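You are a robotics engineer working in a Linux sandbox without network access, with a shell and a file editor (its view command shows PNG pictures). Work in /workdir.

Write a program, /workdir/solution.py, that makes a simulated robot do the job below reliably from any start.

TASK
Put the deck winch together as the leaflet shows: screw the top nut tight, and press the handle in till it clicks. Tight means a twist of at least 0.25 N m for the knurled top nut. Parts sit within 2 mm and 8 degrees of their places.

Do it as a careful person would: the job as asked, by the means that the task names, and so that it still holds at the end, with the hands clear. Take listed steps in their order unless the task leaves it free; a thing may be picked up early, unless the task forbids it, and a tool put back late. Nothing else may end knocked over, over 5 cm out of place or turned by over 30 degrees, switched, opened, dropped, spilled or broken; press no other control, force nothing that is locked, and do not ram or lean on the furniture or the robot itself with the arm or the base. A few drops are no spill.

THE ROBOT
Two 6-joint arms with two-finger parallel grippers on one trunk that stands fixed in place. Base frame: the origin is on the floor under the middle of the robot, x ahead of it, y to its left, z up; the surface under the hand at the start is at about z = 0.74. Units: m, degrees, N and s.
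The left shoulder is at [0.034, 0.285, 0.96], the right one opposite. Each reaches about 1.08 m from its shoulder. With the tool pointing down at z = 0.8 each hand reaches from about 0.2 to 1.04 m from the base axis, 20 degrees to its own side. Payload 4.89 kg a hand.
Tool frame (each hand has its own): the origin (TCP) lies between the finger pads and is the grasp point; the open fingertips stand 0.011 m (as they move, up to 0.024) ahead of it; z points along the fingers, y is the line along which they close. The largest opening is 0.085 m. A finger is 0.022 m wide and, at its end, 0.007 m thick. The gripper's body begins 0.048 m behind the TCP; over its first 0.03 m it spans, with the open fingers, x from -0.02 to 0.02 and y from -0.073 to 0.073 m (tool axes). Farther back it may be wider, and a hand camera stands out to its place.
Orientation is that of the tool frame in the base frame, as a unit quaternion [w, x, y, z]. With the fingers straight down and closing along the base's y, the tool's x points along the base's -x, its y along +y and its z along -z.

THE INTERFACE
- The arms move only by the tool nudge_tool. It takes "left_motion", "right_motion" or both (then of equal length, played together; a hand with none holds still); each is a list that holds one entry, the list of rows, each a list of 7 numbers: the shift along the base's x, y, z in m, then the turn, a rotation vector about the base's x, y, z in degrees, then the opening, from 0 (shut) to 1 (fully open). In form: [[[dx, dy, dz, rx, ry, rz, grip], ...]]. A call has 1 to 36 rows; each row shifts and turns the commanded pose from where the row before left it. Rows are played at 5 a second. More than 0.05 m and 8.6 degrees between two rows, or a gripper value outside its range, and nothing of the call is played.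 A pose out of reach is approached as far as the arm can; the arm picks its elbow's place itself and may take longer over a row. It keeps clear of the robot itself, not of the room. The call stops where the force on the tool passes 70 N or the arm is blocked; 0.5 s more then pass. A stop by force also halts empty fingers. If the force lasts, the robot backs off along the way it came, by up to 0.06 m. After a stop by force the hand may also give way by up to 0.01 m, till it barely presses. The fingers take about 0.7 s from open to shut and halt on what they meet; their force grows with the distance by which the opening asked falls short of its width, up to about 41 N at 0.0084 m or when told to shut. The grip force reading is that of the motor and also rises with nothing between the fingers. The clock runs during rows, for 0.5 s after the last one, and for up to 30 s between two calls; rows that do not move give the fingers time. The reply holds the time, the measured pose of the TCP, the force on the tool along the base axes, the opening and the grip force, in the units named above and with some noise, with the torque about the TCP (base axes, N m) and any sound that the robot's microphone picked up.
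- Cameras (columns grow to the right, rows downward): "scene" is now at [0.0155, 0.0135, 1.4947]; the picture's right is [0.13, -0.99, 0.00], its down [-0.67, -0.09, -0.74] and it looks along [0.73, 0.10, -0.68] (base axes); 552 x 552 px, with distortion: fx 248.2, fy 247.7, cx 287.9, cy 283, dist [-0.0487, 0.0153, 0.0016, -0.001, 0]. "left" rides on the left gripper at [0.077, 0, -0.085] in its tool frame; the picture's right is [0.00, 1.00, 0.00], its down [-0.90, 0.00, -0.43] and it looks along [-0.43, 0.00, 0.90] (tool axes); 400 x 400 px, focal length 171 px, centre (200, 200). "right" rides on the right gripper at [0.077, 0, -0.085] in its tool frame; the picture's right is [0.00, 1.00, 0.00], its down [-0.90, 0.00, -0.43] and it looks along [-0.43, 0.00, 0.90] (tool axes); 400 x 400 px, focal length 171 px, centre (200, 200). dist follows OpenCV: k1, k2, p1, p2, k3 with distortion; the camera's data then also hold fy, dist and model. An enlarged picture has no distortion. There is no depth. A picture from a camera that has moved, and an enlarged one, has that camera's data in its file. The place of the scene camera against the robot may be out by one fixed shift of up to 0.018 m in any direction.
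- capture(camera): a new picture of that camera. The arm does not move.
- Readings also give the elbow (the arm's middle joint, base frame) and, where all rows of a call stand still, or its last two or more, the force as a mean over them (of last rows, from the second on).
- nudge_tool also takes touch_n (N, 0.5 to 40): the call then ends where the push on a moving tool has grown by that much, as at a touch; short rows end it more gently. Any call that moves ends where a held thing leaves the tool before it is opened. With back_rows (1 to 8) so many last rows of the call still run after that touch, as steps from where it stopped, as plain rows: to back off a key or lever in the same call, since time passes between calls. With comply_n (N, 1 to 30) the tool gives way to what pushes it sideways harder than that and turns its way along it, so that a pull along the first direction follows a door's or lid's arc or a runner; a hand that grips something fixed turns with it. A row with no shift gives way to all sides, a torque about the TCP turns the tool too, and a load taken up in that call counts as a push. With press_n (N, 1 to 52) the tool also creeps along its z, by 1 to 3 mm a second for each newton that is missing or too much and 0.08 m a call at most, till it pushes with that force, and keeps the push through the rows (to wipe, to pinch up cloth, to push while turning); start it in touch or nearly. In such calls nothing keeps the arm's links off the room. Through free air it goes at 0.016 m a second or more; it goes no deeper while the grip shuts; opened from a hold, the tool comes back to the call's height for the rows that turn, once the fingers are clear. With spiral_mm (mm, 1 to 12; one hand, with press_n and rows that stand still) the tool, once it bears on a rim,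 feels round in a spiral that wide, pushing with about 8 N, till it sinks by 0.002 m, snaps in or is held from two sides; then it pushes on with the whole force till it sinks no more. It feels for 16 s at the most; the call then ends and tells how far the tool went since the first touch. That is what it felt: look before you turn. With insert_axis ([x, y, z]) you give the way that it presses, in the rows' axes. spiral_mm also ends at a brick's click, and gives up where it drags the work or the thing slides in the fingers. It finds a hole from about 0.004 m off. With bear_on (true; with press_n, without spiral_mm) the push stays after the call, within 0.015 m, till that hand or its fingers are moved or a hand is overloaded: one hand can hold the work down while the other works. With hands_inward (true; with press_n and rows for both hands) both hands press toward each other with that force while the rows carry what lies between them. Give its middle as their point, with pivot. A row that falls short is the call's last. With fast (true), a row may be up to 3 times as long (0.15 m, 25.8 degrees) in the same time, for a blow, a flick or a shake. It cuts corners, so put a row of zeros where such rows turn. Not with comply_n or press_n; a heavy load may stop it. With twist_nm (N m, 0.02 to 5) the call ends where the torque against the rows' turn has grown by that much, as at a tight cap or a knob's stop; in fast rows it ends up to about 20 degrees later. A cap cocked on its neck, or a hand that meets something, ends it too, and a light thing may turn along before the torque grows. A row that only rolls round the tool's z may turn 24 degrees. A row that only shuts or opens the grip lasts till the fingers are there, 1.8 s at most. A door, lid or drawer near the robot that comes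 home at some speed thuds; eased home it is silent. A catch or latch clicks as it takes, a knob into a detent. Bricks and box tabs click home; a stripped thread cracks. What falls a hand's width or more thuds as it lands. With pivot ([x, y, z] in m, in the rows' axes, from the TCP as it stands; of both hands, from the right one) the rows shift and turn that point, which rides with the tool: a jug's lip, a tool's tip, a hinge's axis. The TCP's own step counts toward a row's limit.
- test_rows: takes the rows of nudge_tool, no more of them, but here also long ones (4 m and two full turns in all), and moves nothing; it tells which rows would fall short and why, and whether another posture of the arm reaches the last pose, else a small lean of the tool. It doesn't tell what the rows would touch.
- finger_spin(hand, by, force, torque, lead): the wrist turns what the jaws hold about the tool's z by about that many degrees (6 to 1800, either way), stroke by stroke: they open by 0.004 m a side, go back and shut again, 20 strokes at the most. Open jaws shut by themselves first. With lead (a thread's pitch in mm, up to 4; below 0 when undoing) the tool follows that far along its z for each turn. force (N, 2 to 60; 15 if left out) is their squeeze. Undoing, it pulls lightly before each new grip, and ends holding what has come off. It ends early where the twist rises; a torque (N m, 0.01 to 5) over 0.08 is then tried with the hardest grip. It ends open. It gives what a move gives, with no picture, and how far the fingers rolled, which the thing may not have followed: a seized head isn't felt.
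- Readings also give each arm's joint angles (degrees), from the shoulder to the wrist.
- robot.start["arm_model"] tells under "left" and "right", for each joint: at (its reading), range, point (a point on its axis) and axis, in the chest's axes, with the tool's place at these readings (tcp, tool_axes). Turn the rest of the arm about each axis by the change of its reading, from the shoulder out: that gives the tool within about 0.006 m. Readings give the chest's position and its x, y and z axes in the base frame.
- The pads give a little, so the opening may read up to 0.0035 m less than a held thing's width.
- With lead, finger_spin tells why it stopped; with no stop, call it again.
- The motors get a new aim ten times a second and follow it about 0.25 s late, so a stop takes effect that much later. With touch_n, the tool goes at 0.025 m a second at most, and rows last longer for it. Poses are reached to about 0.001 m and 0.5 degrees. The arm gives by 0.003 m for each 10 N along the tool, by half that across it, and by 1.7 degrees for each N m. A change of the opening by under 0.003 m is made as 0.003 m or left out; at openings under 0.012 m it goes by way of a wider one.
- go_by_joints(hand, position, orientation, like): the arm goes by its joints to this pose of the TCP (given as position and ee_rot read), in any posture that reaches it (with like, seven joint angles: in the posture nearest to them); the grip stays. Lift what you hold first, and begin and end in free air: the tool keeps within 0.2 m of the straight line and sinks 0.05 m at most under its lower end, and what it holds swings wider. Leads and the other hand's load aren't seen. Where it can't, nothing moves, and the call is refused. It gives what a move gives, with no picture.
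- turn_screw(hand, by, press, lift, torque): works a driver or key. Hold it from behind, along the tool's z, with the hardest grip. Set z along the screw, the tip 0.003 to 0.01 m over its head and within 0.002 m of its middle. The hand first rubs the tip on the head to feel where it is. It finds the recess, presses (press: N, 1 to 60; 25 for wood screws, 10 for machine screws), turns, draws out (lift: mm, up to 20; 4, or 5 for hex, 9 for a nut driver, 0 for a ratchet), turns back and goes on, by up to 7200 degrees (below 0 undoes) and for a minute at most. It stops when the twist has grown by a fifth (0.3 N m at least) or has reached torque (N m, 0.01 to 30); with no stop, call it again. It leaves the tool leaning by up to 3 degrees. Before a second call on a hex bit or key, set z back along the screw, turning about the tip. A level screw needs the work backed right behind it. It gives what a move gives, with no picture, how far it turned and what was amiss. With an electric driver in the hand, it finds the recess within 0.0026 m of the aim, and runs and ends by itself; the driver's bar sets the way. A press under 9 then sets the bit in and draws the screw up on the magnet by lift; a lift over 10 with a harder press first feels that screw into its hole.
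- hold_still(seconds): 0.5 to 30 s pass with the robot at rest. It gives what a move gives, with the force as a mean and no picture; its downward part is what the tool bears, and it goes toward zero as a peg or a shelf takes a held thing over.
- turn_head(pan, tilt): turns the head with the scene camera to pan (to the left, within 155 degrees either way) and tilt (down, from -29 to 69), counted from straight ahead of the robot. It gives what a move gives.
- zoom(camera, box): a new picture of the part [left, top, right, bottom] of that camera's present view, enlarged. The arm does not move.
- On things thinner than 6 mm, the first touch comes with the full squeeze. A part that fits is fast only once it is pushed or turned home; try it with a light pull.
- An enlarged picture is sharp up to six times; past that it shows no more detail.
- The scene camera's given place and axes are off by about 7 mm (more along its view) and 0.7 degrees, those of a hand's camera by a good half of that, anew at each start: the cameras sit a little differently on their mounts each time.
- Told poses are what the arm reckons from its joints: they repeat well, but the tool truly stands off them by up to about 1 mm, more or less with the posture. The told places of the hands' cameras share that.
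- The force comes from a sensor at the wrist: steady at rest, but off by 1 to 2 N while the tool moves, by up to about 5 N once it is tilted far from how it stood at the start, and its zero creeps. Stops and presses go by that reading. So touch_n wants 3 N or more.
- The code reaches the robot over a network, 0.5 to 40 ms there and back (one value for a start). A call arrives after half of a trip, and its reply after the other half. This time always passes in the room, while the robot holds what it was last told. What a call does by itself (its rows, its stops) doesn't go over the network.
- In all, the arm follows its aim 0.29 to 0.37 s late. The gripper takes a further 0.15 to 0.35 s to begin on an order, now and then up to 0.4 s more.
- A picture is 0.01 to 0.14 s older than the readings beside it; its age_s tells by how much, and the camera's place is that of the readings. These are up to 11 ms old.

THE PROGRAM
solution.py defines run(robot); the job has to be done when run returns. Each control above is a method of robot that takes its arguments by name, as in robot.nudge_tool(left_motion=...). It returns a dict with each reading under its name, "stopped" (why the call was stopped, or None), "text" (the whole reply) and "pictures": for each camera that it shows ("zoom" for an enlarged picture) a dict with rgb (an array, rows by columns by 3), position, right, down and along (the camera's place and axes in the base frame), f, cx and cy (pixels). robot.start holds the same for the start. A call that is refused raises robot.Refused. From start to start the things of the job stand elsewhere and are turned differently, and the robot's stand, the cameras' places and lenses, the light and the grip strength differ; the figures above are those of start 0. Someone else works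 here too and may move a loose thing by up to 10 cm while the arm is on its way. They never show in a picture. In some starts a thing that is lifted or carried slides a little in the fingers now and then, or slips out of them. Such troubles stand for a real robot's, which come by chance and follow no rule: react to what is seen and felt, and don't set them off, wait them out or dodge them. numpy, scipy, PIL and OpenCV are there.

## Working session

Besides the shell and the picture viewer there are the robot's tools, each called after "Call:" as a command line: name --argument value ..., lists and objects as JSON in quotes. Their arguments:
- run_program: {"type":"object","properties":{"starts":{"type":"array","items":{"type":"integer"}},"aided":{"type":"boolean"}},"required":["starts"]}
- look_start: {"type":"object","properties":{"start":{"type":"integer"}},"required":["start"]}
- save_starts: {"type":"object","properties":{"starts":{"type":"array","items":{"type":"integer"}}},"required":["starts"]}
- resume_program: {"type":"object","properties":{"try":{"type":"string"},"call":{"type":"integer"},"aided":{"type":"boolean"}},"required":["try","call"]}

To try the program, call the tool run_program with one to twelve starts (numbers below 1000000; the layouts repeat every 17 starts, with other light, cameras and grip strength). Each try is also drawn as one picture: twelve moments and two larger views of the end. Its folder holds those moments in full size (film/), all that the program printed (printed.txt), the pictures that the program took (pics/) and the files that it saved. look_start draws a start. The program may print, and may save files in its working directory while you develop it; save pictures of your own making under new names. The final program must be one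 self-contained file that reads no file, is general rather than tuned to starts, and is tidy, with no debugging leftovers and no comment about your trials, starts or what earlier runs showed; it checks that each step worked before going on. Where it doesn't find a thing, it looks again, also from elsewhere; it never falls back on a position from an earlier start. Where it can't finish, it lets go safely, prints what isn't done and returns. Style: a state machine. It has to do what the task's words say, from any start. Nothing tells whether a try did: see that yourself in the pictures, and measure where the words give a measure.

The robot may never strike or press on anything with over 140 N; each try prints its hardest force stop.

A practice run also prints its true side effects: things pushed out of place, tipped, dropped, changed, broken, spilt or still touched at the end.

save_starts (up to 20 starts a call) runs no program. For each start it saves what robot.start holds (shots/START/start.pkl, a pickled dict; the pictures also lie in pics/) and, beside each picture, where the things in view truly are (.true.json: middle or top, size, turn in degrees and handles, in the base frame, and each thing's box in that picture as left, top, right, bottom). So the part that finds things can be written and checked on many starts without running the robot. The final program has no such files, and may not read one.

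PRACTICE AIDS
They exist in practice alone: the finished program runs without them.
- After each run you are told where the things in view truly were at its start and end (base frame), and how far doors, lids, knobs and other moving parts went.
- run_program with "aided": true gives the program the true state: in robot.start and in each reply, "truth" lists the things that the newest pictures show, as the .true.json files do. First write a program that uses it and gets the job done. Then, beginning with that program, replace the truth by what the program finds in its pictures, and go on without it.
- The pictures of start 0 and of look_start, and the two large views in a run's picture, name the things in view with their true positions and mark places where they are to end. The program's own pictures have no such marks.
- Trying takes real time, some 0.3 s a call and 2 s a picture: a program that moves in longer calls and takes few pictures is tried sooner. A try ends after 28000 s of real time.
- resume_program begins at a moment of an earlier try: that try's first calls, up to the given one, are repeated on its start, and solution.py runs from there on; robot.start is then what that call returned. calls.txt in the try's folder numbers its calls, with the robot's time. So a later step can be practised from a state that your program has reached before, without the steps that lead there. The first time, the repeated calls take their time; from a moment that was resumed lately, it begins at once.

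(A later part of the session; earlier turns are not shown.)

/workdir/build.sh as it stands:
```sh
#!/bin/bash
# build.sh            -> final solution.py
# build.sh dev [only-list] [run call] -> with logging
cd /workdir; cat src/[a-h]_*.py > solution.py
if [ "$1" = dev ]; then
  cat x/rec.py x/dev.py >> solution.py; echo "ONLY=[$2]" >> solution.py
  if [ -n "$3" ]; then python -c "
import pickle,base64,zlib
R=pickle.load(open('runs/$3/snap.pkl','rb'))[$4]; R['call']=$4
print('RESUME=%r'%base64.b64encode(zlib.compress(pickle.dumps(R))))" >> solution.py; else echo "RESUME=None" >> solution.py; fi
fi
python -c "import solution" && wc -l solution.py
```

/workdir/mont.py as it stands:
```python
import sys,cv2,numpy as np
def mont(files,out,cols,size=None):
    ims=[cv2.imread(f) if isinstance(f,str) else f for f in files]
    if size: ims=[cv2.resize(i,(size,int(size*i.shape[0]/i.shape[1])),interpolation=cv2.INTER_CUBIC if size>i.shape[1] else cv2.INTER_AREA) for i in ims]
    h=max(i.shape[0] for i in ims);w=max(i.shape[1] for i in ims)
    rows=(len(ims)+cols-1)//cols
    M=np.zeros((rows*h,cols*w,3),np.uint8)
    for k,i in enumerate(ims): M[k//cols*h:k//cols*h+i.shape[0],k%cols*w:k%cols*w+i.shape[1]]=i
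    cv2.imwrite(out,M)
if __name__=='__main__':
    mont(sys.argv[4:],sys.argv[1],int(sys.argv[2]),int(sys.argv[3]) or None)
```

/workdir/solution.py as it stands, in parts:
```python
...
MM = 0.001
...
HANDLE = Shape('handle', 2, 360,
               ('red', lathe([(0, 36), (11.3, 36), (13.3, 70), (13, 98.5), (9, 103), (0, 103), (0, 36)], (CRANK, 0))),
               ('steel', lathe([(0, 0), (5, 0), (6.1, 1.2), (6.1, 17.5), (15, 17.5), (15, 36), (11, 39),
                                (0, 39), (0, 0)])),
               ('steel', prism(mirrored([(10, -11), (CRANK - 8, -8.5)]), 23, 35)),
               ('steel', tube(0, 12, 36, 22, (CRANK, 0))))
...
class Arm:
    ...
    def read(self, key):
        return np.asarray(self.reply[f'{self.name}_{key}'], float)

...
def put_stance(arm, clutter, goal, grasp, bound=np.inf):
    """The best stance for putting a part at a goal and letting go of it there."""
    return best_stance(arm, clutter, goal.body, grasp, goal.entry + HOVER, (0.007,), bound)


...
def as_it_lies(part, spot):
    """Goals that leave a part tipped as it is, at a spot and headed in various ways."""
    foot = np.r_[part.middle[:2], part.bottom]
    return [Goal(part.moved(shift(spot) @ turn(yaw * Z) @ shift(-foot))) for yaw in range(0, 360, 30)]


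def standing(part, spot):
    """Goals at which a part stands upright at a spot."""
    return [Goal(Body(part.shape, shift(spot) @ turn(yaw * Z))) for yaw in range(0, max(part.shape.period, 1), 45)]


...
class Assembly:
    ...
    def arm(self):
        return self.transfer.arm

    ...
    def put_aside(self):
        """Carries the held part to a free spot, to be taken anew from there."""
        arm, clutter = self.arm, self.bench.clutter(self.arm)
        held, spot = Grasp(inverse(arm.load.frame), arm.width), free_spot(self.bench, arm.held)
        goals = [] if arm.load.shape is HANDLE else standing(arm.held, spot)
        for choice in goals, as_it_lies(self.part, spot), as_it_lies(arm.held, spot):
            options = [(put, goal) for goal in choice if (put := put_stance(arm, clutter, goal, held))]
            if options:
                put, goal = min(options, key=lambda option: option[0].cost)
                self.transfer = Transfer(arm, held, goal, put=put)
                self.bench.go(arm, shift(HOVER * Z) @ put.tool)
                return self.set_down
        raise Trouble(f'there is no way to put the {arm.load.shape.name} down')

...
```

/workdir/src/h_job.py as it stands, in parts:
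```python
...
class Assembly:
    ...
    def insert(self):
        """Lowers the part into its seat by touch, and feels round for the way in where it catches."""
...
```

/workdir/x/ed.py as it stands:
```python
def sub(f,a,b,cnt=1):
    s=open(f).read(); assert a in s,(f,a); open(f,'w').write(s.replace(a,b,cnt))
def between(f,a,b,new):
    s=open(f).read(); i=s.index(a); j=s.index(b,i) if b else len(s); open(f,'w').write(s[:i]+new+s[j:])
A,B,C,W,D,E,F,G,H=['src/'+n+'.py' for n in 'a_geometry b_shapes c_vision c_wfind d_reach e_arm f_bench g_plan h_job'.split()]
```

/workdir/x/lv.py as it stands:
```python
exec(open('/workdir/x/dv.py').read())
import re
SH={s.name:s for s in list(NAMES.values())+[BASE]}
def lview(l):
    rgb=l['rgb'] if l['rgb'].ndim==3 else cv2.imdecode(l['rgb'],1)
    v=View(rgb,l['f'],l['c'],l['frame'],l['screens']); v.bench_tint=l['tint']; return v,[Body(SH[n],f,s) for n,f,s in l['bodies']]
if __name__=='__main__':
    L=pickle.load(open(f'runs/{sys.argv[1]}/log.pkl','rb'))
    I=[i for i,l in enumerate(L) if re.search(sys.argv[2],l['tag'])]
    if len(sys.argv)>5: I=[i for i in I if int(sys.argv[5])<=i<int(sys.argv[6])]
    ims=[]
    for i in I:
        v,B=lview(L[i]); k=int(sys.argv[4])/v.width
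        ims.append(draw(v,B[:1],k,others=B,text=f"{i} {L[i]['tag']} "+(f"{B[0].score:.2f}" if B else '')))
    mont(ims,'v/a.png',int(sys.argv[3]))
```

View /workdir/runs/035_start154/film.png

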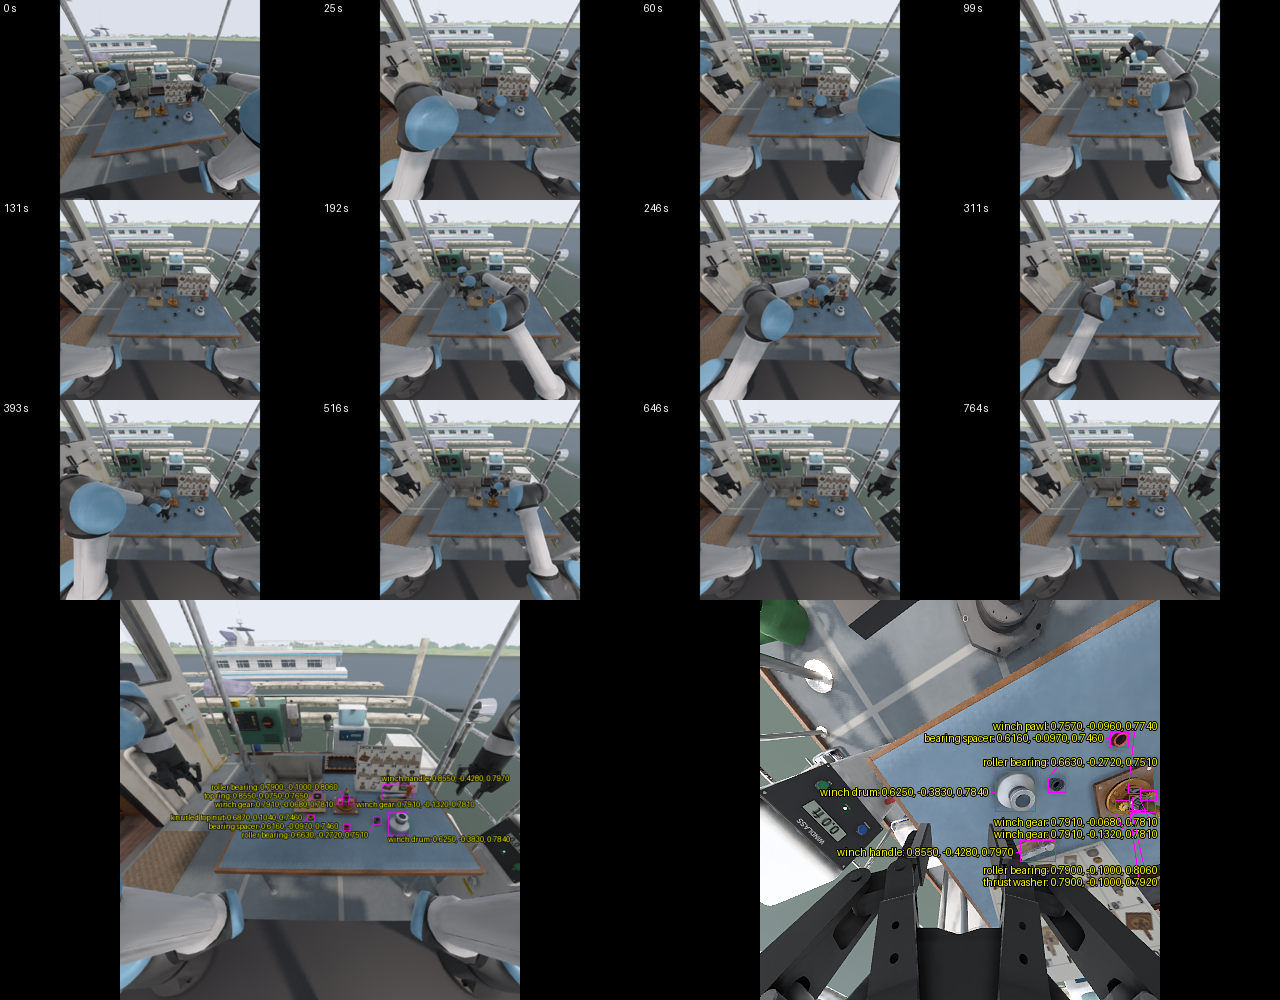

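```bash
cd /workdir && python - <<'E'
import cv2,sys
sys.path.insert(0,'x')
from mont import mont
ims=[]
for n in 296,300,303,309,311,313:
    im=cv2.resize(cv2.imread(f'runs/035_start154/pics/{n}_zoom.png'),(480,480)); cv2.putText(im,str(n),(3,14),0,.5,(0,255,255),1); ims.append(im)
mont(ims,'v/a.png',3)
E
cat src/e_arm.py; cat runs/035_start154/pics/311_zoom.json | head -30
```

```text
# ---------------------------------------------------------------- one arm with its hand and camera

MOUNT = shift([0.077, 0, -0.085]) @ turn(-25.4 * Y) @ turn(90 * Z)
STILL = np.zeros(6)
MOST_ROWS = 36
BERTH = 0.016
PARKED = np.array([-27, -15, 105, 90, 90, 0.0])


class Trouble(Exception):
    """A step did not work out."""


def picture_frame(picture):
    axes = np.array([picture['right'], picture['down'], picture['along']]).T
    return pose(Rotation.from_matrix(axes).as_matrix(), picture['position'])


def enlarge(robot, camera, whole, point, span):
    """An enlarged picture of so many metres round a point, as the camera tells it."""
    half = np.clip(span / 2 * whole.pixels_per_metre(point), whole.width / 12, whole.width / 2)
    middle = np.clip(whole.project(point)[0], half, whole.width - half)
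    picture = robot.zoom(camera=camera, box=np.r_[middle - half, middle + half].tolist())['pictures']['zoom']
    return View(picture['rgb'], picture['f'], (picture['cx'] - 0.5, picture['cy'] - 0.5), picture_frame(picture))


class Arm:
    """Moves one arm. Its poses are true ones: the arm's own reckoning is put right by the calibration."""

    def __init__(self, robot, name, side):
        self.robot, self.name, self.side = robot, name, side
        self.reply = robot.start
        picture = robot.start['pictures'][name]
        self.lens = picture['rgb'], picture['f'], (picture['cx'], picture['cy'])
        self.aim = self.told
        self.opening = WIDEST
        self.mount, self.joint_errors, self.stand = MOUNT, np.zeros(6), np.eye(4)
        self.bench_tint = None
        self.load = self.partner = None
        self.tried = []

    def read(self, key):
        return np.asarray(self.reply[f'{self.name}_{key}'], float)

    @property
    def told(self):
        return pose(Rotation.from_quat(np.roll(self.read('ee_rot'), -1)).as_matrix(), self.read('position'))

    def true(self, told):
        return self.stand @ tool_at(solve(told, self.side) + self.joint_errors, self.side)

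    def reckoned(self, tool):
        return tool_at(solve(inverse(self.stand) @ tool, self.side) - self.joint_errors, self.side)

    @property
    def tool(self):
        return self.true(self.told)

    @property
    def joints(self):
        return solve(self.tool, self.side)

    @property
    def width(self):
        return float(np.clip(self.read('gripper_width'), 0, WIDEST))

    @property
    def held(self):
        return self.load.moved(self.tool)

    def reluctance(self, tool):
        """How awkward a pose is, the more so if poses like it have been tried time and again."""
        joints = solve(tool, self.side)
        likeness = sum(ramp(abs(joints - other).max(), 60, 0) for other in self.tried)
        return strain(joints) + 0.5 * max(likeness - 1, 0)

    def order(self, control, **options):
        """Runs a control, takes its readings, and makes sure that a load is still in the hand."""
        self.reply = self.partner.reply = control(**options)
        self.aim = self.told
        if self.load and ('left the tool' in (self.reply['stopped'] or '') or self.width < self.opening + 2 * MM):
            raise Trouble(f'the {self.load.shape.name} slipped out of the hand')
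        return self.reply

    def play(self, rows, **options):
        """Plays rows of shifts and turns; tells why they were stopped, if they were."""
        rows = [[*map(float, row), float(self.opening / WIDEST)] for row in rows]
        for first in range(0, len(rows), MOST_ROWS):
            motion = {f'{self.name}_motion': [rows[first:first + MOST_ROWS]]}
            if self.order(self.robot.nudge_tool, **motion, **options)['stopped']:
                break
        return self.reply['stopped']

    def follow(self, tools, **options):
        """Goes through a list of poses, one to a row; tells why it did not get to the end, if it did not."""
        aims = [self.aim] + [self.reckoned(tool) for tool in tools]
        rows = [np.r_[after[:3, 3] - before[:3, 3], turn_between(before, after)]
                for before, after in itertools.pairwise(aims)]
        if stopped := self.play(rows + [STILL, STILL], **options):
            return stopped
        aim = aims[-1]
        lag = self.told[:3, 3] - aim[:3, 3]
        if length(lag) > 5 * MM:
            return 'the arm fell short'
        trust = max(0.3, ramp(length(lag), MM, 2.5 * MM))
        self.aim = shift(trust * lag) @ turn_about(aim[:3, 3], 0.3 * turn_between(aim, self.told)) @ aim
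        return None

    def glide(self, goal, step=0.012, **options):
        """Goes to a pose in a straight line."""
        start = self.true(self.aim)
        offset, twist = goal[:3, 3] - start[:3, 3], turn_between(start, goal)
        count = int(np.ceil(max(length(offset) / step, length(twist) / 5, 1)))
        return self.follow([shift(offset * part) @ turn_about(start[:3, 3], twist * part) @ start
                            for part in np.arange(1, count + 1) / count], **options)

    def rise(self, height):
        """Goes straight up; after a press, the first go is partly spent on easing the arm."""
        goal = shift(height * Z) @ self.true(self.aim)
        return self.glide(goal) and self.glide(goal)

    def set_opening(self, opening):
        self.opening = float(np.clip(opening, 0, WIDEST))
        self.play([STILL] * 4)

    def gap(self, joints, clutter):
        """The least leeway that the arm, the hand and its load have in a posture."""
        tool = tool_at(joints, self.side)
        return min(clutter.arm_gap(joints, self.side), clutter.hand_gap(tool, self.width),
                   clutter.hand_height(tool, self.width), clutter.body_gap(self.load.moved(tool)) if self.load else 1)

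    def raised(self, joints, height):
        """A posture with the shoulder drawn back till the tool is at a height."""
        while tool_at(joints, self.side)[2, 3] < height and joints[1] > -40:
            joints = joints - [0, 1, 0, 1, 0, 0]
        return joints

    def spaced(self, start, end, fineness=1):
        """Postures from one to another, the first left out, near enough to each other for a row each."""
        tools = [tool_at(joints, self.side) for joints in np.linspace(start, end, 9)]
        rows = max(max(length(after[:3, 3] - before[:3, 3]) / 0.035, length(turn_between(before, after)) / 7)
                   for before, after in itertools.pairwise(tools))
        return list(np.linspace(start, end, int(np.ceil(8 * rows * fineness)) + 1)[1:])

    def low_detours(self, start, end):
        """Ways between two postures, as lists of corners, that keep a load low over the bench as far as they can."""
        first, last = (tool_at(joints, self.side)[2, 3] for joints in (start, end))
        for climb, share, rise in itertools.product((0, 0.04, 0.09), (0.8, 0.55, 0.3), (0, 0.04)):
            via = tool_at(start + share * (end - start), self.side)
            low = solve(shift((first + rise - via[2, 3]) * Z) @ via, self.side)
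            if in_limits(low):
                yield [start, self.raised(start, first + rise), low,
                       self.raised(low, last + climb), self.raised(end, last + climb), end]

    def detours(self, start, end):
        """Ways between two postures, as lists of corners: low, over the loose things, higher still, and drawn in."""
        if self.load:
            yield from self.low_detours(start, end)
        for height, far_height in (0.16, 0.16), (0.22, 0.22), (0.3, 0.3), (0.42, 0.42), (0, 0), (0.26, 0), (0, 0.26):
            yield [start, self.raised(start, TABLE + height), self.raised(end, TABLE + far_height), end]
        drawn_in = [np.r_[joints[0], -10, 100, joints[3] - joints[1] - joints[2] + 90, joints[4:]]
                    for joints in (start, end)]
        for height, far_height in itertools.product((0.32, 0.17, 0), repeat=2):
            yield [start, self.raised(start, TABLE + height), *drawn_in, self.raised(end, TABLE + far_height), end]

    def ways_out(self, tool, clutter, shortest):
        """Straight ways of at least a length from a pose into the open, as lists of postures, the shortest first."""
        start, step = solve(tool, self.side), 0.012
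        least = min(self.gap(start, clutter), 0.01) - 1.5 * MM
        level = [unit(np.cross(turn(yaw * Z)[:3, :3] @ tool[:3, 1], Z)) for yaw in range(0, 360, 45)]
        directions = [Z] + [unit(aside + up * Z) for up in (1.5, 0.4, 0) for aside in level]
        ways = [(direction, [start]) for direction in directions]
        while ways:
            direction, way = ways.pop(0)
            gap, onward = self.gap(way[-1], clutter), solve(shift(step * len(way) * direction) @ tool, self.side)
            if gap > BERTH + 5 * MM and step * len(way) > shortest:
                yield way
                if len(way) == 1:
                    return
            elif gap > least and in_limits(onward) and len(way) < 20:
                ways.append((direction, way + [onward]))

    def route(self, goal, clutter, exits=(0, 0.15)):
        """Postures on a way to a pose that keeps the arm, the hand and its load clear of everything, or None."""
        @cache
        def clear(start, end):
            postures = self.spaced(start, end, fineness=3)
            return all(self.gap(joints, clutter) > BERTH for joints in postures[::-5] + postures)

        for lengths in itertools.product(exits, repeat=2):
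            ends = [list(itertools.islice(self.ways_out(tool, clutter, shortest), 3))
                    for tool, shortest in zip((self.tool, goal), lengths)]
            for way_out, way_in in itertools.product(*ends):
                for corners in self.detours(way_out[-1], way_in[-1]):
                    legs = [(start, end) for start, end in itertools.pairwise(corners) if length(end - start)]
                    if all(clear(tuple(start), tuple(end)) for start, end in legs[-1:] + legs):
                        passage = [joints for start, end in legs for joints in self.spaced(start, end) + [end]]
                        return way_out + passage + way_in[::-1]
        return None

    def travel(self, goal, clutter):
        """Goes to a pose by a clear way."""
        postures = self.route(goal, clutter)
        if not postures:
            raise Trouble(f'there is no clear way for the {self.name} arm')
        stopped = self.follow([tool_at(joints, self.side) for joints in postures[1:]])
        nearly_there = length((self.tool - goal)[:3, 3]) < 0.012 and length(self.read('wrist_force')) < 6
        if self.reply['stopped'] or stopped and not nearly_there:
            raise Trouble(f'the {self.name} arm was stopped on its way: {stopped}')

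    def camera(self, tool):
        """What the camera's view would be like at a pose of the tool, with both hands in its way."""
        screens = [(tool, *box) for box in hand_boxes(self.width)[:9]]
        if self.partner.load:
            screens += [(self.partner.tool, *box) for box in hand_boxes(self.partner.width)]
        return View(*self.lens, tool @ self.mount, screens)

    def photograph(self, point, span, colour_weight=0.8):
        """A picture of so many metres round a point, taken from where the hand is."""
        whole = self.camera(self.tool)
        view = enlarge(self.robot, self.name, whole, point, span)
        view.told = pose((view.frame @ inverse(MOUNT))[:3, :3], self.read('position'))
        view.frame, view.screens, view.colour_weight = self.true(view.told) @ self.mount, whole.screens, colour_weight
        self.bench_tint = view.balance(self.bench_tint)
        return view
{"position": [0.5138, -0.0406, 0.8586], "right": [0.4959, 0.8683, -0.0033], "down": [0.385, -0.2165, 0.8972], "along": [0.7784, -0.4461, -0.4417], "f": 570.8, "cx": 186.8, "cy": 124.7, "age_s": 0.064}
```

View /workdir/v/a.png

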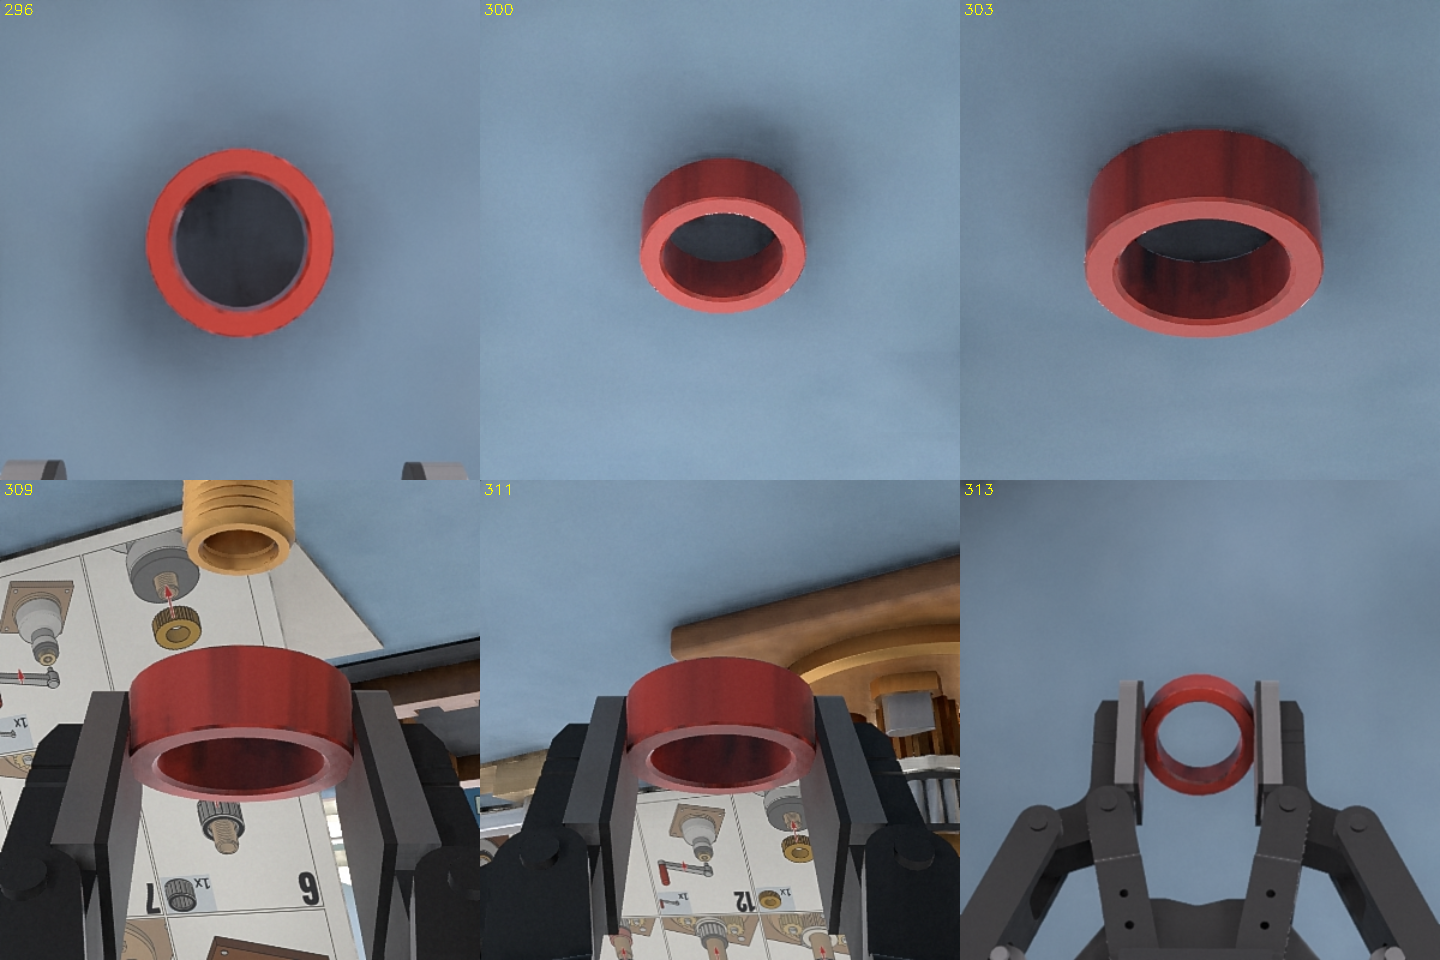

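```bash
cd /workdir && cat x/rec.py x/dev.py | cut -c1-220; cat x/pl.py | head -30; cat src/d_reach.py | sed -n 50,110p
```

```text
import pickle,time
np.set_printoptions(precision=2,suppress=True,linewidth=200)
NAMES={'gear axle':AXLE,'winch gear':GEAR,'winch pawl':PAWL,'thrust washer':WASHER,'roller bearing':BEARING,'bearing spacer':SPACER,'winch drum':DRUM,'top ring':RING,'knurled top nut':NUT,'winch handle':HANDLE,'winch par
def tbody(t):
    s=NAMES[t['name']]; return Body(s,shift(t['centre'])@turn(t['yaw']*Z)@shift(-s.middle))
class Spy:
    def __init__(s,r): s._r=r; s.start=r.start; s.Refused=r.Refused; s.truth=r.start.get('truth'); s.n=0
    def __getattr__(s,k):
        def f(**a):
            o=getattr(s._r,k)(**a); s.n+=1
            if o.get('truth'): s.truth=o['truth']
            if 'left the tool' in (o.get('stopped') or ''): print('   DROP',s.n,o['stopped'][:40],o['left_position'],o['right_position'],o['left_gripper_width'],o['right_gripper_width'])
            if time.time()-T0>LIMIT: raise RuntimeError('watchdog')
            return o
        return f
LOG=[]
def rec(tag,v,*bodies):
    LOG.append(dict(tag=tag,rgb=v.rgb,f=v.focal,c=v.centre,frame=v.frame,screens=v.screens,tint=v.bench_tint,bodies=[(b.shape.name,b.frame,b.score) for b in bodies]))
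def save(): pickle.dump(LOG,open('log.pkl','wb'))
def rep(arm,tag,ref=None):
    l=arm.reply; extra=[x for x in l['text'].split('\n') if x and not x.startswith(('left','right','chest','head','t:'))]
    d=arm.tool[:3,3]/MM if ref is None else np.r_[(arm.tool[:3,3]-ref[:3,3])/MM,turn_between(ref,arm.tool)]
    print('  ',arm.robot.n,tag,d,'F',arm.read('wrist_force'),'M',arm.read('moment'),'w %.1f'%(arm.width/MM),arm.read('grip_force'),[x.replace('the force on the tool changed by as much as was asked','TOUCH').split('; the 
def diff(a,b): return np.r_[(a.middle-b.middle)/MM,turn_between(b.frame,a.frame)]

def _wrap(cls,name,after=None,before=None):
    f=getattr(cls,name,None)
    if not f: return
    def g(self,*a,**k):
        if before: before(self,*a,**k)
        r=f(self,*a,**k)
        if after: after(self,r,*a,**k)
        return r
    g.__name__=name; setattr(cls,name,g)
import builtins,traceback
def print(*a):
    with open('log.txt','a') as f: builtins.print(*a,file=f)
LIMIT=2400; T0=time.time(); JOB=[None]; STATE=['']; SNAP={}; FITS=[]; SEEN={}
def _tr(b):
    T=[t for t in (JOB[0].robot.truth or []) if NAMES.get(t['name']) is b.shape]
    if not T: return ''
    t=min(T,key=lambda t:length(t['centre']-b.middle)); return 'err %s tt %d'%(((b.middle-t['centre'])/MM).round(1),t['tilt'])
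def _b(b): return 'None' if not b else '%s %.2f %s yaw %.0f tilt %.0f'%(b.shape.name,b.score,(b.middle/MM).round(1),heading(b.frame[:3,0]),angle(b.axis,Z))
def _pack(B): return [(b.shape.name,b.frame,b.score) for b in B if b]
def _state(name):
    def f(s):
        STATE[0]=name; print('[%d t%.0f r%.0f c%.0f] %s %s'%(s.robot.n,max(a.reply['t'] for a in s.bench.arms),time.time()-T0,time.process_time(),name,s.steps[0].shape.name if s.steps else ''))
        if name in('locate','search'):
            b=s.bench; SNAP[s.robot.n]=dict(state=name,n=len(s.steps),base=b.base.frame,lists=[_pack(x) for x in(b.furniture,b.loose,b.fitted,b.mirages)],last=s.last_place,df=(b.doubt,b.floor),
                arms=[dict(mount=a.mount,joint_errors=a.joint_errors,stand=a.stand,bench_tint=a.bench_tint,opening=a.opening,aim=a.aim,reply={k:v for k,v in a.reply.items() if k not in('pictures','truth','arm_model')}) f
        if name=='approach': t=s.transfer; print('   plan',t.arm.name,'pick lean %.0f put lean %.0f'%(angle(t.pick.tool[:3,2],-Z),angle(t.put.tool[:3,2],-Z)),'w %.1f cost %.2f %.2f %.2f goal %.1f'%(t.grasp.width/MM,t.gra
    return f
for _n in 'find_base calibrate search locate approach grasp carry gauge set_down insert inspect screw_nut unscrew_nut swing_handle press_handle make_room take_away recover put_aside finish'.split():
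    _wrap(Assembly,_n,before=_state(_n))
def _photo(s,v,*a,**k):
    LOG.append(dict(tag='%s#%d'%(STATE[0],s.robot.n),rgb=cv2.imencode('.png',v.rgb)[1].ravel(),f=v.focal,c=v.centre,frame=v.frame,told=v.told,arm=s.name,w=s.width,screens=v.screens,tint=v.bench_tint,cw=v.colour_weight,bo
_wrap(Arm,'photograph',_photo)
def _study(s,r,p):
    print('   study',_b(r),_tr(r or p))
    for l in LOG[SEEN['n']:]: l['bodies']=_pack([r or p])
_wrap(Bench,'study',_study,lambda *a:SEEN.update(n=len(LOG)))
def _trc(s,r,seat):
    b=best_of(FITS[-4:]); print('   trace',_b(b),_tr(b))
    for l in LOG[-2:]: l['bodies']=_pack([b]); l['tag']='trace'
_wrap(Bench,'trace',_trc)
def _lu(s,r,arm):
    b=best_of(FITS[-2:]); print('   load',r,'%.2f %s'%(b.score,diff(b.moved(inverse(arm.tool)),arm.load)),'nominal',_tr(arm.held)); LOG[-1]['bodies']=_pack([b])
_wrap(Bench,'load_unmoved',_lu)
def _gl(s,r,arm):
    print('   gauged %.2f %s'%(r.score,diff(r,arm.load)),_tr(r.moved(arm.tool)))
    for l in LOG[-4:]:
        if l['tag'].startswith('gauge'): l['bodies']=_pack([r.moved(arm.tool)])
_wrap(Bench,'gauge_load',_gl)
def _se(s,r,*a):
    for b in s.furniture+s.loose:
        if not hasattr(b,'said'): b.said=1; print('   known',_b(b),getattr(b,'tr',''))
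_wrap(Bench,'search',_se)
def _sv(s,r):
    for l,b in zip(LOG[-len(s.furniture):],s.furniture): l['bodies']=_pack([b]); l['tag']='survey'
    print('   survey',['%.2f'%b.score for b in FITS[-4:]])
_wrap(Bench,'survey',_sv)
_wrap(Bench,'overview',lambda s,r,*a:print('   overview',[_b(b) for b in s.bodies()]))
_wrap(Bench,'calibrate',lambda s,r,S:print('   cal',r,len(S),(s.base.frame[:3,3]/MM).round(1),'%.2f'%heading(s.base.frame[:3,0]),*[np.r_[(a.mount-MOUNT)[:3,3]/MM,a.stand[2,3]/MM] for a in s.arms]))
def _order(s,r,c,**k):
    if STATE[0] in('grasp','insert','screw_nut','unscrew_nut','press_handle','set_down','swing_handle','drag') and len(k)>1 or r['stopped'] or 'heard' in r['text']:
        t=JOB[0].transfer; st=t and (t.pick if STATE[0]=='grasp' else t.put)
        rep(s,' '.join('%s=%s'%(a[:6],b) for a,b in k.items() if 'motion' not in a and a not in('insert_axis','hand')),st.tool if st else None)
_wrap(Arm,'order',_order)
_wrap(Arm,'follow',lambda s,r,T,**k:r and 'short' in r and rep(s,'SHORT %s'%s.joints.round(),T[-1]))
_refine=refine
def refine(*a):
    r=_refine(*a); FITS.append(r); del FITS[:-4]; return r
_take=take_stock
def take_stock(w,V,k):
    r=_take(w,V,k)
    for b in r: b.tr=_tr(b)
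    if len(V)==1 and hasattr(V[0],'log') and STATE[0]=='search':
        V[0].log['bodies']=_pack(r); V[0].log['tag']+=' '+w[0].name; V[0].log['wanted']=[x.name for x in w]
    return r
def _sits(s,r):
    b=best_of(FITS[-3:] if s.shape is GEAR else FITS[-1:]); LOG[-1]['bodies']=_pack([b]); print('   sits',r,'%.2f'%b.score,diff(b,s.seat.body),_tr(s.seat.body))
_wrap(Assembly,'sits',_sits)
def run(robot):
    robot=Spy(robot)
    if RESUME:
        import base64,zlib
        R=pickle.loads(zlib.decompress(base64.b64decode(RESUME))); robot.n=R['call']
        robot.start={**R['arms'][0]['reply'],'pictures':{h:dict(rgb=np.zeros((400,400,3),np.uint8),f=171.4,cx=200,cy=200) for h in('left','right')}}
    job=JOB[0]=Assembly(robot)
    if RESUME:
        b=job.bench; SH={s.name:s for s in NAMES.values()}
        b.base=Body(BASE,R['base']); b.furniture,b.loose,b.fitted,b.mirages=[[Body(SH[n],f,s) for n,f,s in x] for x in R['lists']]; b.doubt,b.floor=R['df']
        for a,d in zip(b.arms,R['arms']): a.__dict__.update(d)
        job.steps=STEPS[-R['n']:]; job.last_place=R['last']; job.find_base=getattr(job,R['state'])
    if ONLY:
        f=job.locate
        def first():
            job.steps=[STEPS[i] for i in ONLY if i>=0]; job.locate=f; return f if job.steps else None
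        job.locate=first
    try: job.run()
    except Exception: print(traceback.format_exc()); builtins.print(traceback.format_exc()[-600:])
    finally: save(); pickle.dump(SNAP,open('snap.pkl','wb')); builtins.print('left',len(job.steps))
# offline bench from a snapshot
__name__='x'
exec(open('/workdir/x/lv.py').read())
class Fake:
    class Refused(Exception): pass
def job_from(run,call=None):
    S=pickle.load(open(f'runs/{run}/snap.pkl','rb')); R=S[call] if call else [x for x in S.values() if x['state']=='locate'][0]
    r=Fake(); r.start={**R['arms'][0]['reply'],'pictures':{h:dict(rgb=np.zeros((400,400,3),np.uint8),f=171.4,cx=200,cy=200) for h in('left','right')}}
    job=Assembly(r); b=job.bench
    b.base=Body(BASE,R['base']); b.furniture,b.loose,b.fitted,b.mirages=[[Body(SH[n],f,s) for n,f,s in x] for x in R['lists']]; b.doubt,b.floor=R['df']
    for a,d in zip(b.arms,R['arms']): a.__dict__.update(d)
    job.steps=STEPS[-R['n']:]; return job
def show(t): return 'NONE' if not t else '%s pick %.0f put %.0f w %.1f cost %.2f %.2f %.2f goal %.1f'%(t.arm.name,angle(t.pick.tool[:3,2],-Z),angle(t.put.tool[:3,2],-Z),t.grasp.width/MM,t.grasp.cost,t.pick.cost,t.put.cost,t.goal.cost)
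def chain(job,part,seat):
    out=[]
    for _ in range(5):
        t0=time.time(); t=plan(job.bench,part,seat); out.append(show(t)+' %.0fs'%(time.time()-t0)+(' SEAT' if t and t.goal.entry else ''))
        if not t or t.goal.entry: break
        if part in job.bench.loose: job.bench.loose.remove(part)
        part=t.goal.body
    return ' | '.join(out)
def fingertip(opening):
    """How far the fingertips stand ahead of the TCP."""
    return np.sqrt(0.05715 ** 2 - (opening / 2 - 0.0064) ** 2) - 0.03345


def hand_boxes(opening):
    """The hand as boxes in the tool frame, each given by its low and its high corner."""
    half, tip = opening / 2 / MM, fingertip(opening) / MM
    finger = [(-11, 11, half, half + 7.5, tip - 38, tip),
              (-12, 12, half, half + 13.5, tip - 45, tip - 6),
              (-18, 18, half, half + 31, tip - 62, tip - 39),
              (-20, 20, 0.6 * half + 1.5, max(half + 31, 69), -95, tip - 55)]
    other_finger = [(x0, x1, -y1, -y0, z0, z1) for x0, x1, y0, y1, z0, z1 in finger]
    housing = [(-20, 20, -42, 42, -100, -48), (-38, 38, -38, 38, -170, -98), (-57, -30, -15, 15, -120, -80)]
    camera = [(65, 101, -16, 16, -116, -80), (38, 75, -16, 16, -126, -100)]
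    return np.array(finger + other_finger + housing + camera).reshape(-1, 3, 2).transpose(0, 2, 1) * MM


def skeleton(joints, side):
    """Points along the forearm and the wrist, whose skin lies some 0.05 m from them."""
    elbow, wrist, flange, tool = links(joints, side)
    bones = [(elbow[:3, 3], wrist[:3, 3]), carry(wrist, [0.02 * side * Y, -0.134 * side * Y]),
             (carry(wrist, [-0.01, -0.134 * side, 0]), flange[:3, 3]), carry(tool, [-0.265 * Z, -0.19 * Z])]
    return np.concatenate([np.linspace(*bone, count) for bone, count in zip(bones, (9, 5, 4, 3))])


class Clutter:
    """The things that an arm has to keep clear of, how far off their places may be, and how low the hand may go."""

    def __init__(self, bodies, other_arm, doubt=0.0, floor=TABLE):
        points = np.concatenate([body.points for body in bodies] + [[9 * Z]])
        self.points = points[points[:, 2] > floor + 0.5 * MM]
        self.tree, self.other_arm = KDTree(self.points), KDTree(np.r_[other_arm, TRUNK])
        self.base = next((body for body in bodies if body.shape is BASE), None)
        self.doubt, self.floor, self.horizon = doubt, floor, 0.03 + doubt

    def distance(self, points, radius=0.0):
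        return self.tree.query(points, distance_upper_bound=self.horizon + radius)[0].min() - radius - self.doubt

    def hand_height(self, tool, opening):
        """How far the hand's lowest corner is above the floor."""
        return tool[2, 3] + (hand_boxes(opening) * tool[2, :3]).min(1).sum(1).min() - self.floor

    def hand_gap(self, tool, opening):
        near = within(tool, self.points[self.tree.query_ball_point(carry(tool, -0.07 * Z), 0.115 + self.horizon)])
        near = np.ascontiguousarray(near.T, np.float32)
        return min(np.maximum(low[:, None] - near, near - high[:, None]).max(0).min(initial=self.horizon)
                   for low, high in np.float32(hand_boxes(opening))) - self.doubt

    def arm_gap(self, joints, side):
        """The arm's leeway to the things, to the robot itself, and to whatever stands beyond the mat."""
        bones, tool = skeleton(joints, side), tool_at(joints, side)
        extremes = np.r_[bones, carry(tool, [(0, 0, 0), (0.06, 0, -0.1), (0, 0.03, -0.06), (0, -0.03, -0.06)])]
        fence = np.maximum(inside_mat(extremes, self.base), extremes[:, 2] - TABLE - 0.25).min() if self.base else 1
        return min(self.distance(bones, 0.05), fence + 0.01, self.other_arm.query(extremes)[0].min() - 0.14)

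    def body_gap(self, body):
        points = body.points[::len(body.points) // 400 + 1]
        return min(self.distance(points), points[:, 2].min() - self.floor)
```

```bash
cd /workdir && python - <<'E'
exec(open('x/ed.py').read())
sub(H,'''        """Carries the held part to a free spot, to be taken anew from there."""
''','''        """Carries the held part to a free spot, to be taken anew from there.

        Where it has slid so far up the fingers that their tips touch first, it is let go from that height.
        """
''')
sub(H,'''        goals = [] if arm.load.shape is HANDLE else standing(arm.held, spot)
        for choice in goals, as_it_lies(self.part, spot), as_it_lies(arm.held, spot):
            options = [(put, goal) for goal in choice if (put := put_stance(arm, clutter, goal, held))]
            if options:
''','''        ways = [] if arm.load.shape is HANDLE else [(standing, arm.held)]
        ways += [(as_it_lies, self.part), (as_it_lies, arm.held)]
        for (way, body), height in itertools.product(ways, (0, 3 * MM, 7 * MM, 15 * MM)):
            goals = way(body, spot + height * Z)
            if options := [(put, goal) for goal in goals if (put := put_stance(arm, clutter, goal, held))]:
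''')
E
./build.sh && python x/lint.py && awk 'length>120' solution.py | wc -l && ./build.sh dev && echo "LIMIT=5400" >> solution.py
```

```text
2177 solution.py
blank runs 0 trailing 0
0
2302 solution.py
```

Call:
run_program --starts '[154,150,152,153]' --aided true

```text
start 154: the program ran to its end; ended at 1182 s after 406 calls; force stops 0; side effects: none; picture: runs/036_start154/film.png
truly, at the start (base frame, m): gear axle middle [0.635, -0.162, 0.754], turned -153.0 degrees; winch gear middle [0.519, -0.011, 0.747], turned -9.0 degrees; roller bearing middle [0.663, -0.272, 0.751], turned -155.0 degrees; winch gear middle [0.751, 0.309, 0.747], turned -70.0 degrees; winch pawl middle [0.858, -0.016, 0.75], turned -156.0 degrees; roller bearing middle [0.599, -0.115, 0.751], turned 89.0 degrees; thrust washer middle [0.858, 0.167, 0.763], turned -90.0 degrees; bearing spacer middle [1.008, -0.019, 0.746], turned 92.0 degrees; winch drum middle [0.625, -0.383, 0.784], turned 121.0 degrees; top ring middle [0.855, 0.075, 0.765], turned -90.0 degrees; knurled top nut middle [0.687, 0.104, 0.746], turned -138.0 degrees; winch handle middle [0.855, -0.428, 0.797], turned -85.0 degrees; handle rest middle [0.855, -0.426, 0.754], turned -85.0 degrees; winch parts board middle [0.81, 0.115, 0.753], turned -90.0 degrees
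truly, at the end (base frame, m): gear axle middle [0.79, -0.132, 0.778], turned -92.0 degrees; winch gear middle [0.791, -0.068, 0.781], turned -39.0 degrees; roller bearing middle [0.79, -0.1, 0.84], turned -137.0 degrees; winch gear middle [0.791, -0.132, 0.781], turned 22.0 degrees; winch pawl middle [0.757, -0.095, 0.774], turned 90.0 degrees; roller bearing middle [0.79, -0.1, 0.806], turned 88.0 degrees; thrust washer middle [0.79, -0.1, 0.792], turned -134.0 degrees; bearing spacer middle [0.79, -0.1, 0.823], turned 73.0 degrees; winch drum middle [0.79, -0.1, 0.809], turned 140.0 degrees; top ring middle [0.791, -0.1, 0.857], turned -107.0 degrees; knurled top nut middle [0.79, -0.1, 0.867], turned -119.0 degrees; winch handle middle [0.79, -0.177, 0.908], turned -90.0 degrees
truly, parts that move: anchor down button slides from 0 (shut) to 3 (open) mm: -0 at the start, -0 to -0 on the way, -0 at the end
left 0

start 150: the program ran to its end; ended at 1137 s after 398 calls; force stops 0; side effects: none; picture: runs/036_start150/film.png
truly, at the start (base frame, m): gear axle middle [0.782, 0.248, 0.754], turned -166.0 degrees; winch gear middle [0.681, 0.315, 0.747], turned 140.0 degrees; winch pawl middle [0.621, 0.134, 0.75], turned -131.0 degrees; roller bearing middle [0.551, -0.274, 0.751], turned -85.0 degrees; gear axle middle [0.598, -0.158, 0.754], turned -147.0 degrees; winch gear middle [0.545, 0.133, 0.747], turned 127.0 degrees; winch pawl middle [0.612, 0.038, 0.75], turned 34.0 degrees; roller bearing middle [0.572, -0.095, 0.751], turned 84.0 degrees; thrust washer middle [0.808, 0.167, 0.763], turned -90.0 degrees; bearing spacer middle [0.672, -0.292, 0.746], turned 110.0 degrees; winch drum middle [0.692, -0.422, 0.784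], turned 80.0 degrees; top ring middle [0.805, 0.075, 0.765], turned -90.0 degrees; knurled top nut middle [0.717, 0.165, 0.758], turned 137.0 degrees; winch handle middle [0.82, -0.399, 0.797], turned -95.0 degrees; winch parts board middle [0.76, 0.115, 0.753], turned -90.0 degrees
truly, at the end (base frame, m): winch gear middle [0.74, -0.131, 0.781], turned -158.0 degrees; roller bearing middle [0.74, -0.1, 0.806], turned -68.0 degrees; gear axle middle [0.74, -0.068, 0.778], turned -179.0 degrees; winch gear middle [0.74, -0.067, 0.781], turned 81.0 degrees; winch pawl middle [0.773, -0.104, 0.774], turned -90.0 degrees; roller bearing middle [0.74, -0.1, 0.84], turned 83.0 degrees; thrust washer middle [0.74, -0.1, 0.792], turned -122.0 degrees; bearing spacer middle [0.74, -0.1, 0.823], turned 130.0 degrees; winch drum middle [0.74, -0.1, 0.809], turned 108.0 degrees; top ring middle [0.74, -0.1, 0.857], turned -113.0 degrees; knurled top nut middle [0.74, -0.1, 0.867], turned 158.0 degrees; winch handle middle [0.74, -0.177, 0.908], turned -90.0 degrees
truly, parts that move: anchor down button slides from 0 (shut) to 3 (open) mm: -0 at the start, -0 to -0 on the way, -0 at the end
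left 0

start 152: the program ran to its end; ended at 1263 s after 440 calls; force stops 0; side effects: none; picture: runs/036_start152/film.png
truly, at the start (base frame, m): winch gear middle [0.551, 0.249, 0.747], turned 151.0 degrees; winch pawl middle [0.537, -0.084, 0.75], turned -72.0 degrees; roller bearing middle [0.563, -0.155, 0.751], turned 153.0 degrees; winch gear middle [0.51, -0.025, 0.747], turned -170.0 degrees; winch pawl middle [0.655, -0.336, 0.75], turned 130.0 degrees; roller bearing middle [0.835, -0.098, 0.751], turned 97.0 degrees; thrust washer middle [0.758, 0.117, 0.763], turned -90.0 degrees; bearing spacer middle [0.624, -0.469, 0.746], turned 66.0 degrees; winch drum middle [0.528, -0.272, 0.784], turned 30.0 degrees; top ring middle [0.755, 0.025, 0.765], turned -90.0 degrees; knurled top nut middle [0.614, -0.006, 0.754], turned 79.0 degrees; winch handle middle [0.783, -0.376, 0.792], turned -76.0 degrees; handle rest middle [0.775, -0.46, 0.754], turned -90.0 degrees; leaflet middle [0.931, -0.377, 0.873], turned -90.0 degrees
truly, at the end (base frame, m): winch gear middle [0.69, -0.183, 0.781], turned 171.0 degrees; roller bearing middle [0.69, -0.15, 0.806], turned 160.0 degrees; winch gear middle [0.69, -0.118, 0.781], turned 141.0 degrees; roller bearing middle [0.69, -0.15, 0.84], turned 91.0 degrees; thrust washer middle [0.69, -0.15, 0.792], turned -127.0 degrees; bearing spacer middle [0.69, -0.15, 0.823], turned 103.0 degrees; winch drum middle [0.691, -0.151, 0.809], turned 43.0 degrees; top ring middle [0.69, -0.15, 0.857], turned -106.0 degrees; knurled top nut middle [0.69, -0.15, 0.867], turned 75.0 degrees; winch handle middle [0.69, -0.227, 0.908], turned -90.0 degrees
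left 0

start 153: the program ran to its end; ended at 1397 s after 469 calls; force stops 0; side effects: none; picture: runs/036_start153/film.png
truly, at the start (base frame, m): gear axle middle [0.672, 0.081, 0.754], turned 74.0 degrees; winch gear middle [0.614, 0.266, 0.747], turned -126.0 degrees; winch pawl middle [0.665, 0.044, 0.75], turned 99.0 degrees; roller bearing middle [0.726, -0.145, 0.751], turned 110.0 degrees; gear axle middle [0.685, -0.032, 0.754], turned -62.0 degrees; winch gear middle [0.803, 0.405, 0.747], turned -32.0 degrees; winch pawl middle [0.79, -0.22, 0.75], turned -3.0 degrees; roller bearing middle [0.999, 0.055, 0.751], turned 39.0 degrees; thrust washer middle [0.858, 0.267, 0.763], turned -90.0 degrees; bearing spacer middle [0.76, -0.261, 0.746], turned -3.0 degrees; winch drum middle [0.581, -0.243, 0.784], turned 33.0 degrees; top ring middle [0.855, 0.175, 0.765], turned -90.0 degrees; knurled top nut middle [0.796, 0.086, 0.755], turned -40.0 degrees; winch handle middle [0.89, -0.088, 0.757], turned 83.0 degrees; handle rest middle [0.875, -0.31, 0.754], turned -90.0 degrees; winch parts board middle [0.81, 0.215, 0.753], turned -90.0 degrees
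truly, at the end (base frame, m): winch gear middle [0.79, 0.032, 0.781], turned 170.0 degrees; winch pawl middle [0.757, 0.004, 0.774], turned 90.0 degrees; roller bearing middle [0.79, 0.0, 0.806], turned 121.0 degrees; gear axle middle [0.79, 0.032, 0.778], turned -112.0 degrees; winch gear middle [0.79, -0.032, 0.781], turned 21.0 degrees; winch pawl middle [0.823, -0.005, 0.774], turned -90.0 degrees; roller bearing middle [0.79, 0.0, 0.84], turned 48.0 degrees; thrust washer middle [0.79, 0.0, 0.792], turned -141.0 degrees; bearing spacer middle [0.79, 0.0, 0.823], turned 22.0 degrees; winch drum middle [0.791, 0.0, 0.809], turned 61.0 degrees; top ring middle [0.79, 0.0, 0.857], turned -104.0 degrees; knurled top nut middle [0.79, 0.0, 0.867], turned 59.0 degrees; winch handle middle [0.79, -0.077, 0.908], turned -90.0 degrees; anchor down button middle [0.53, -0.746, 0.778], slid to -0.0 (shut 0.0, open 0.003)
truly, parts that move: anchor down button slides from 0 (shut) to 3 (open) mm: -0 at the start, -0 to -0 on the way, -0 at the end
left 0
```

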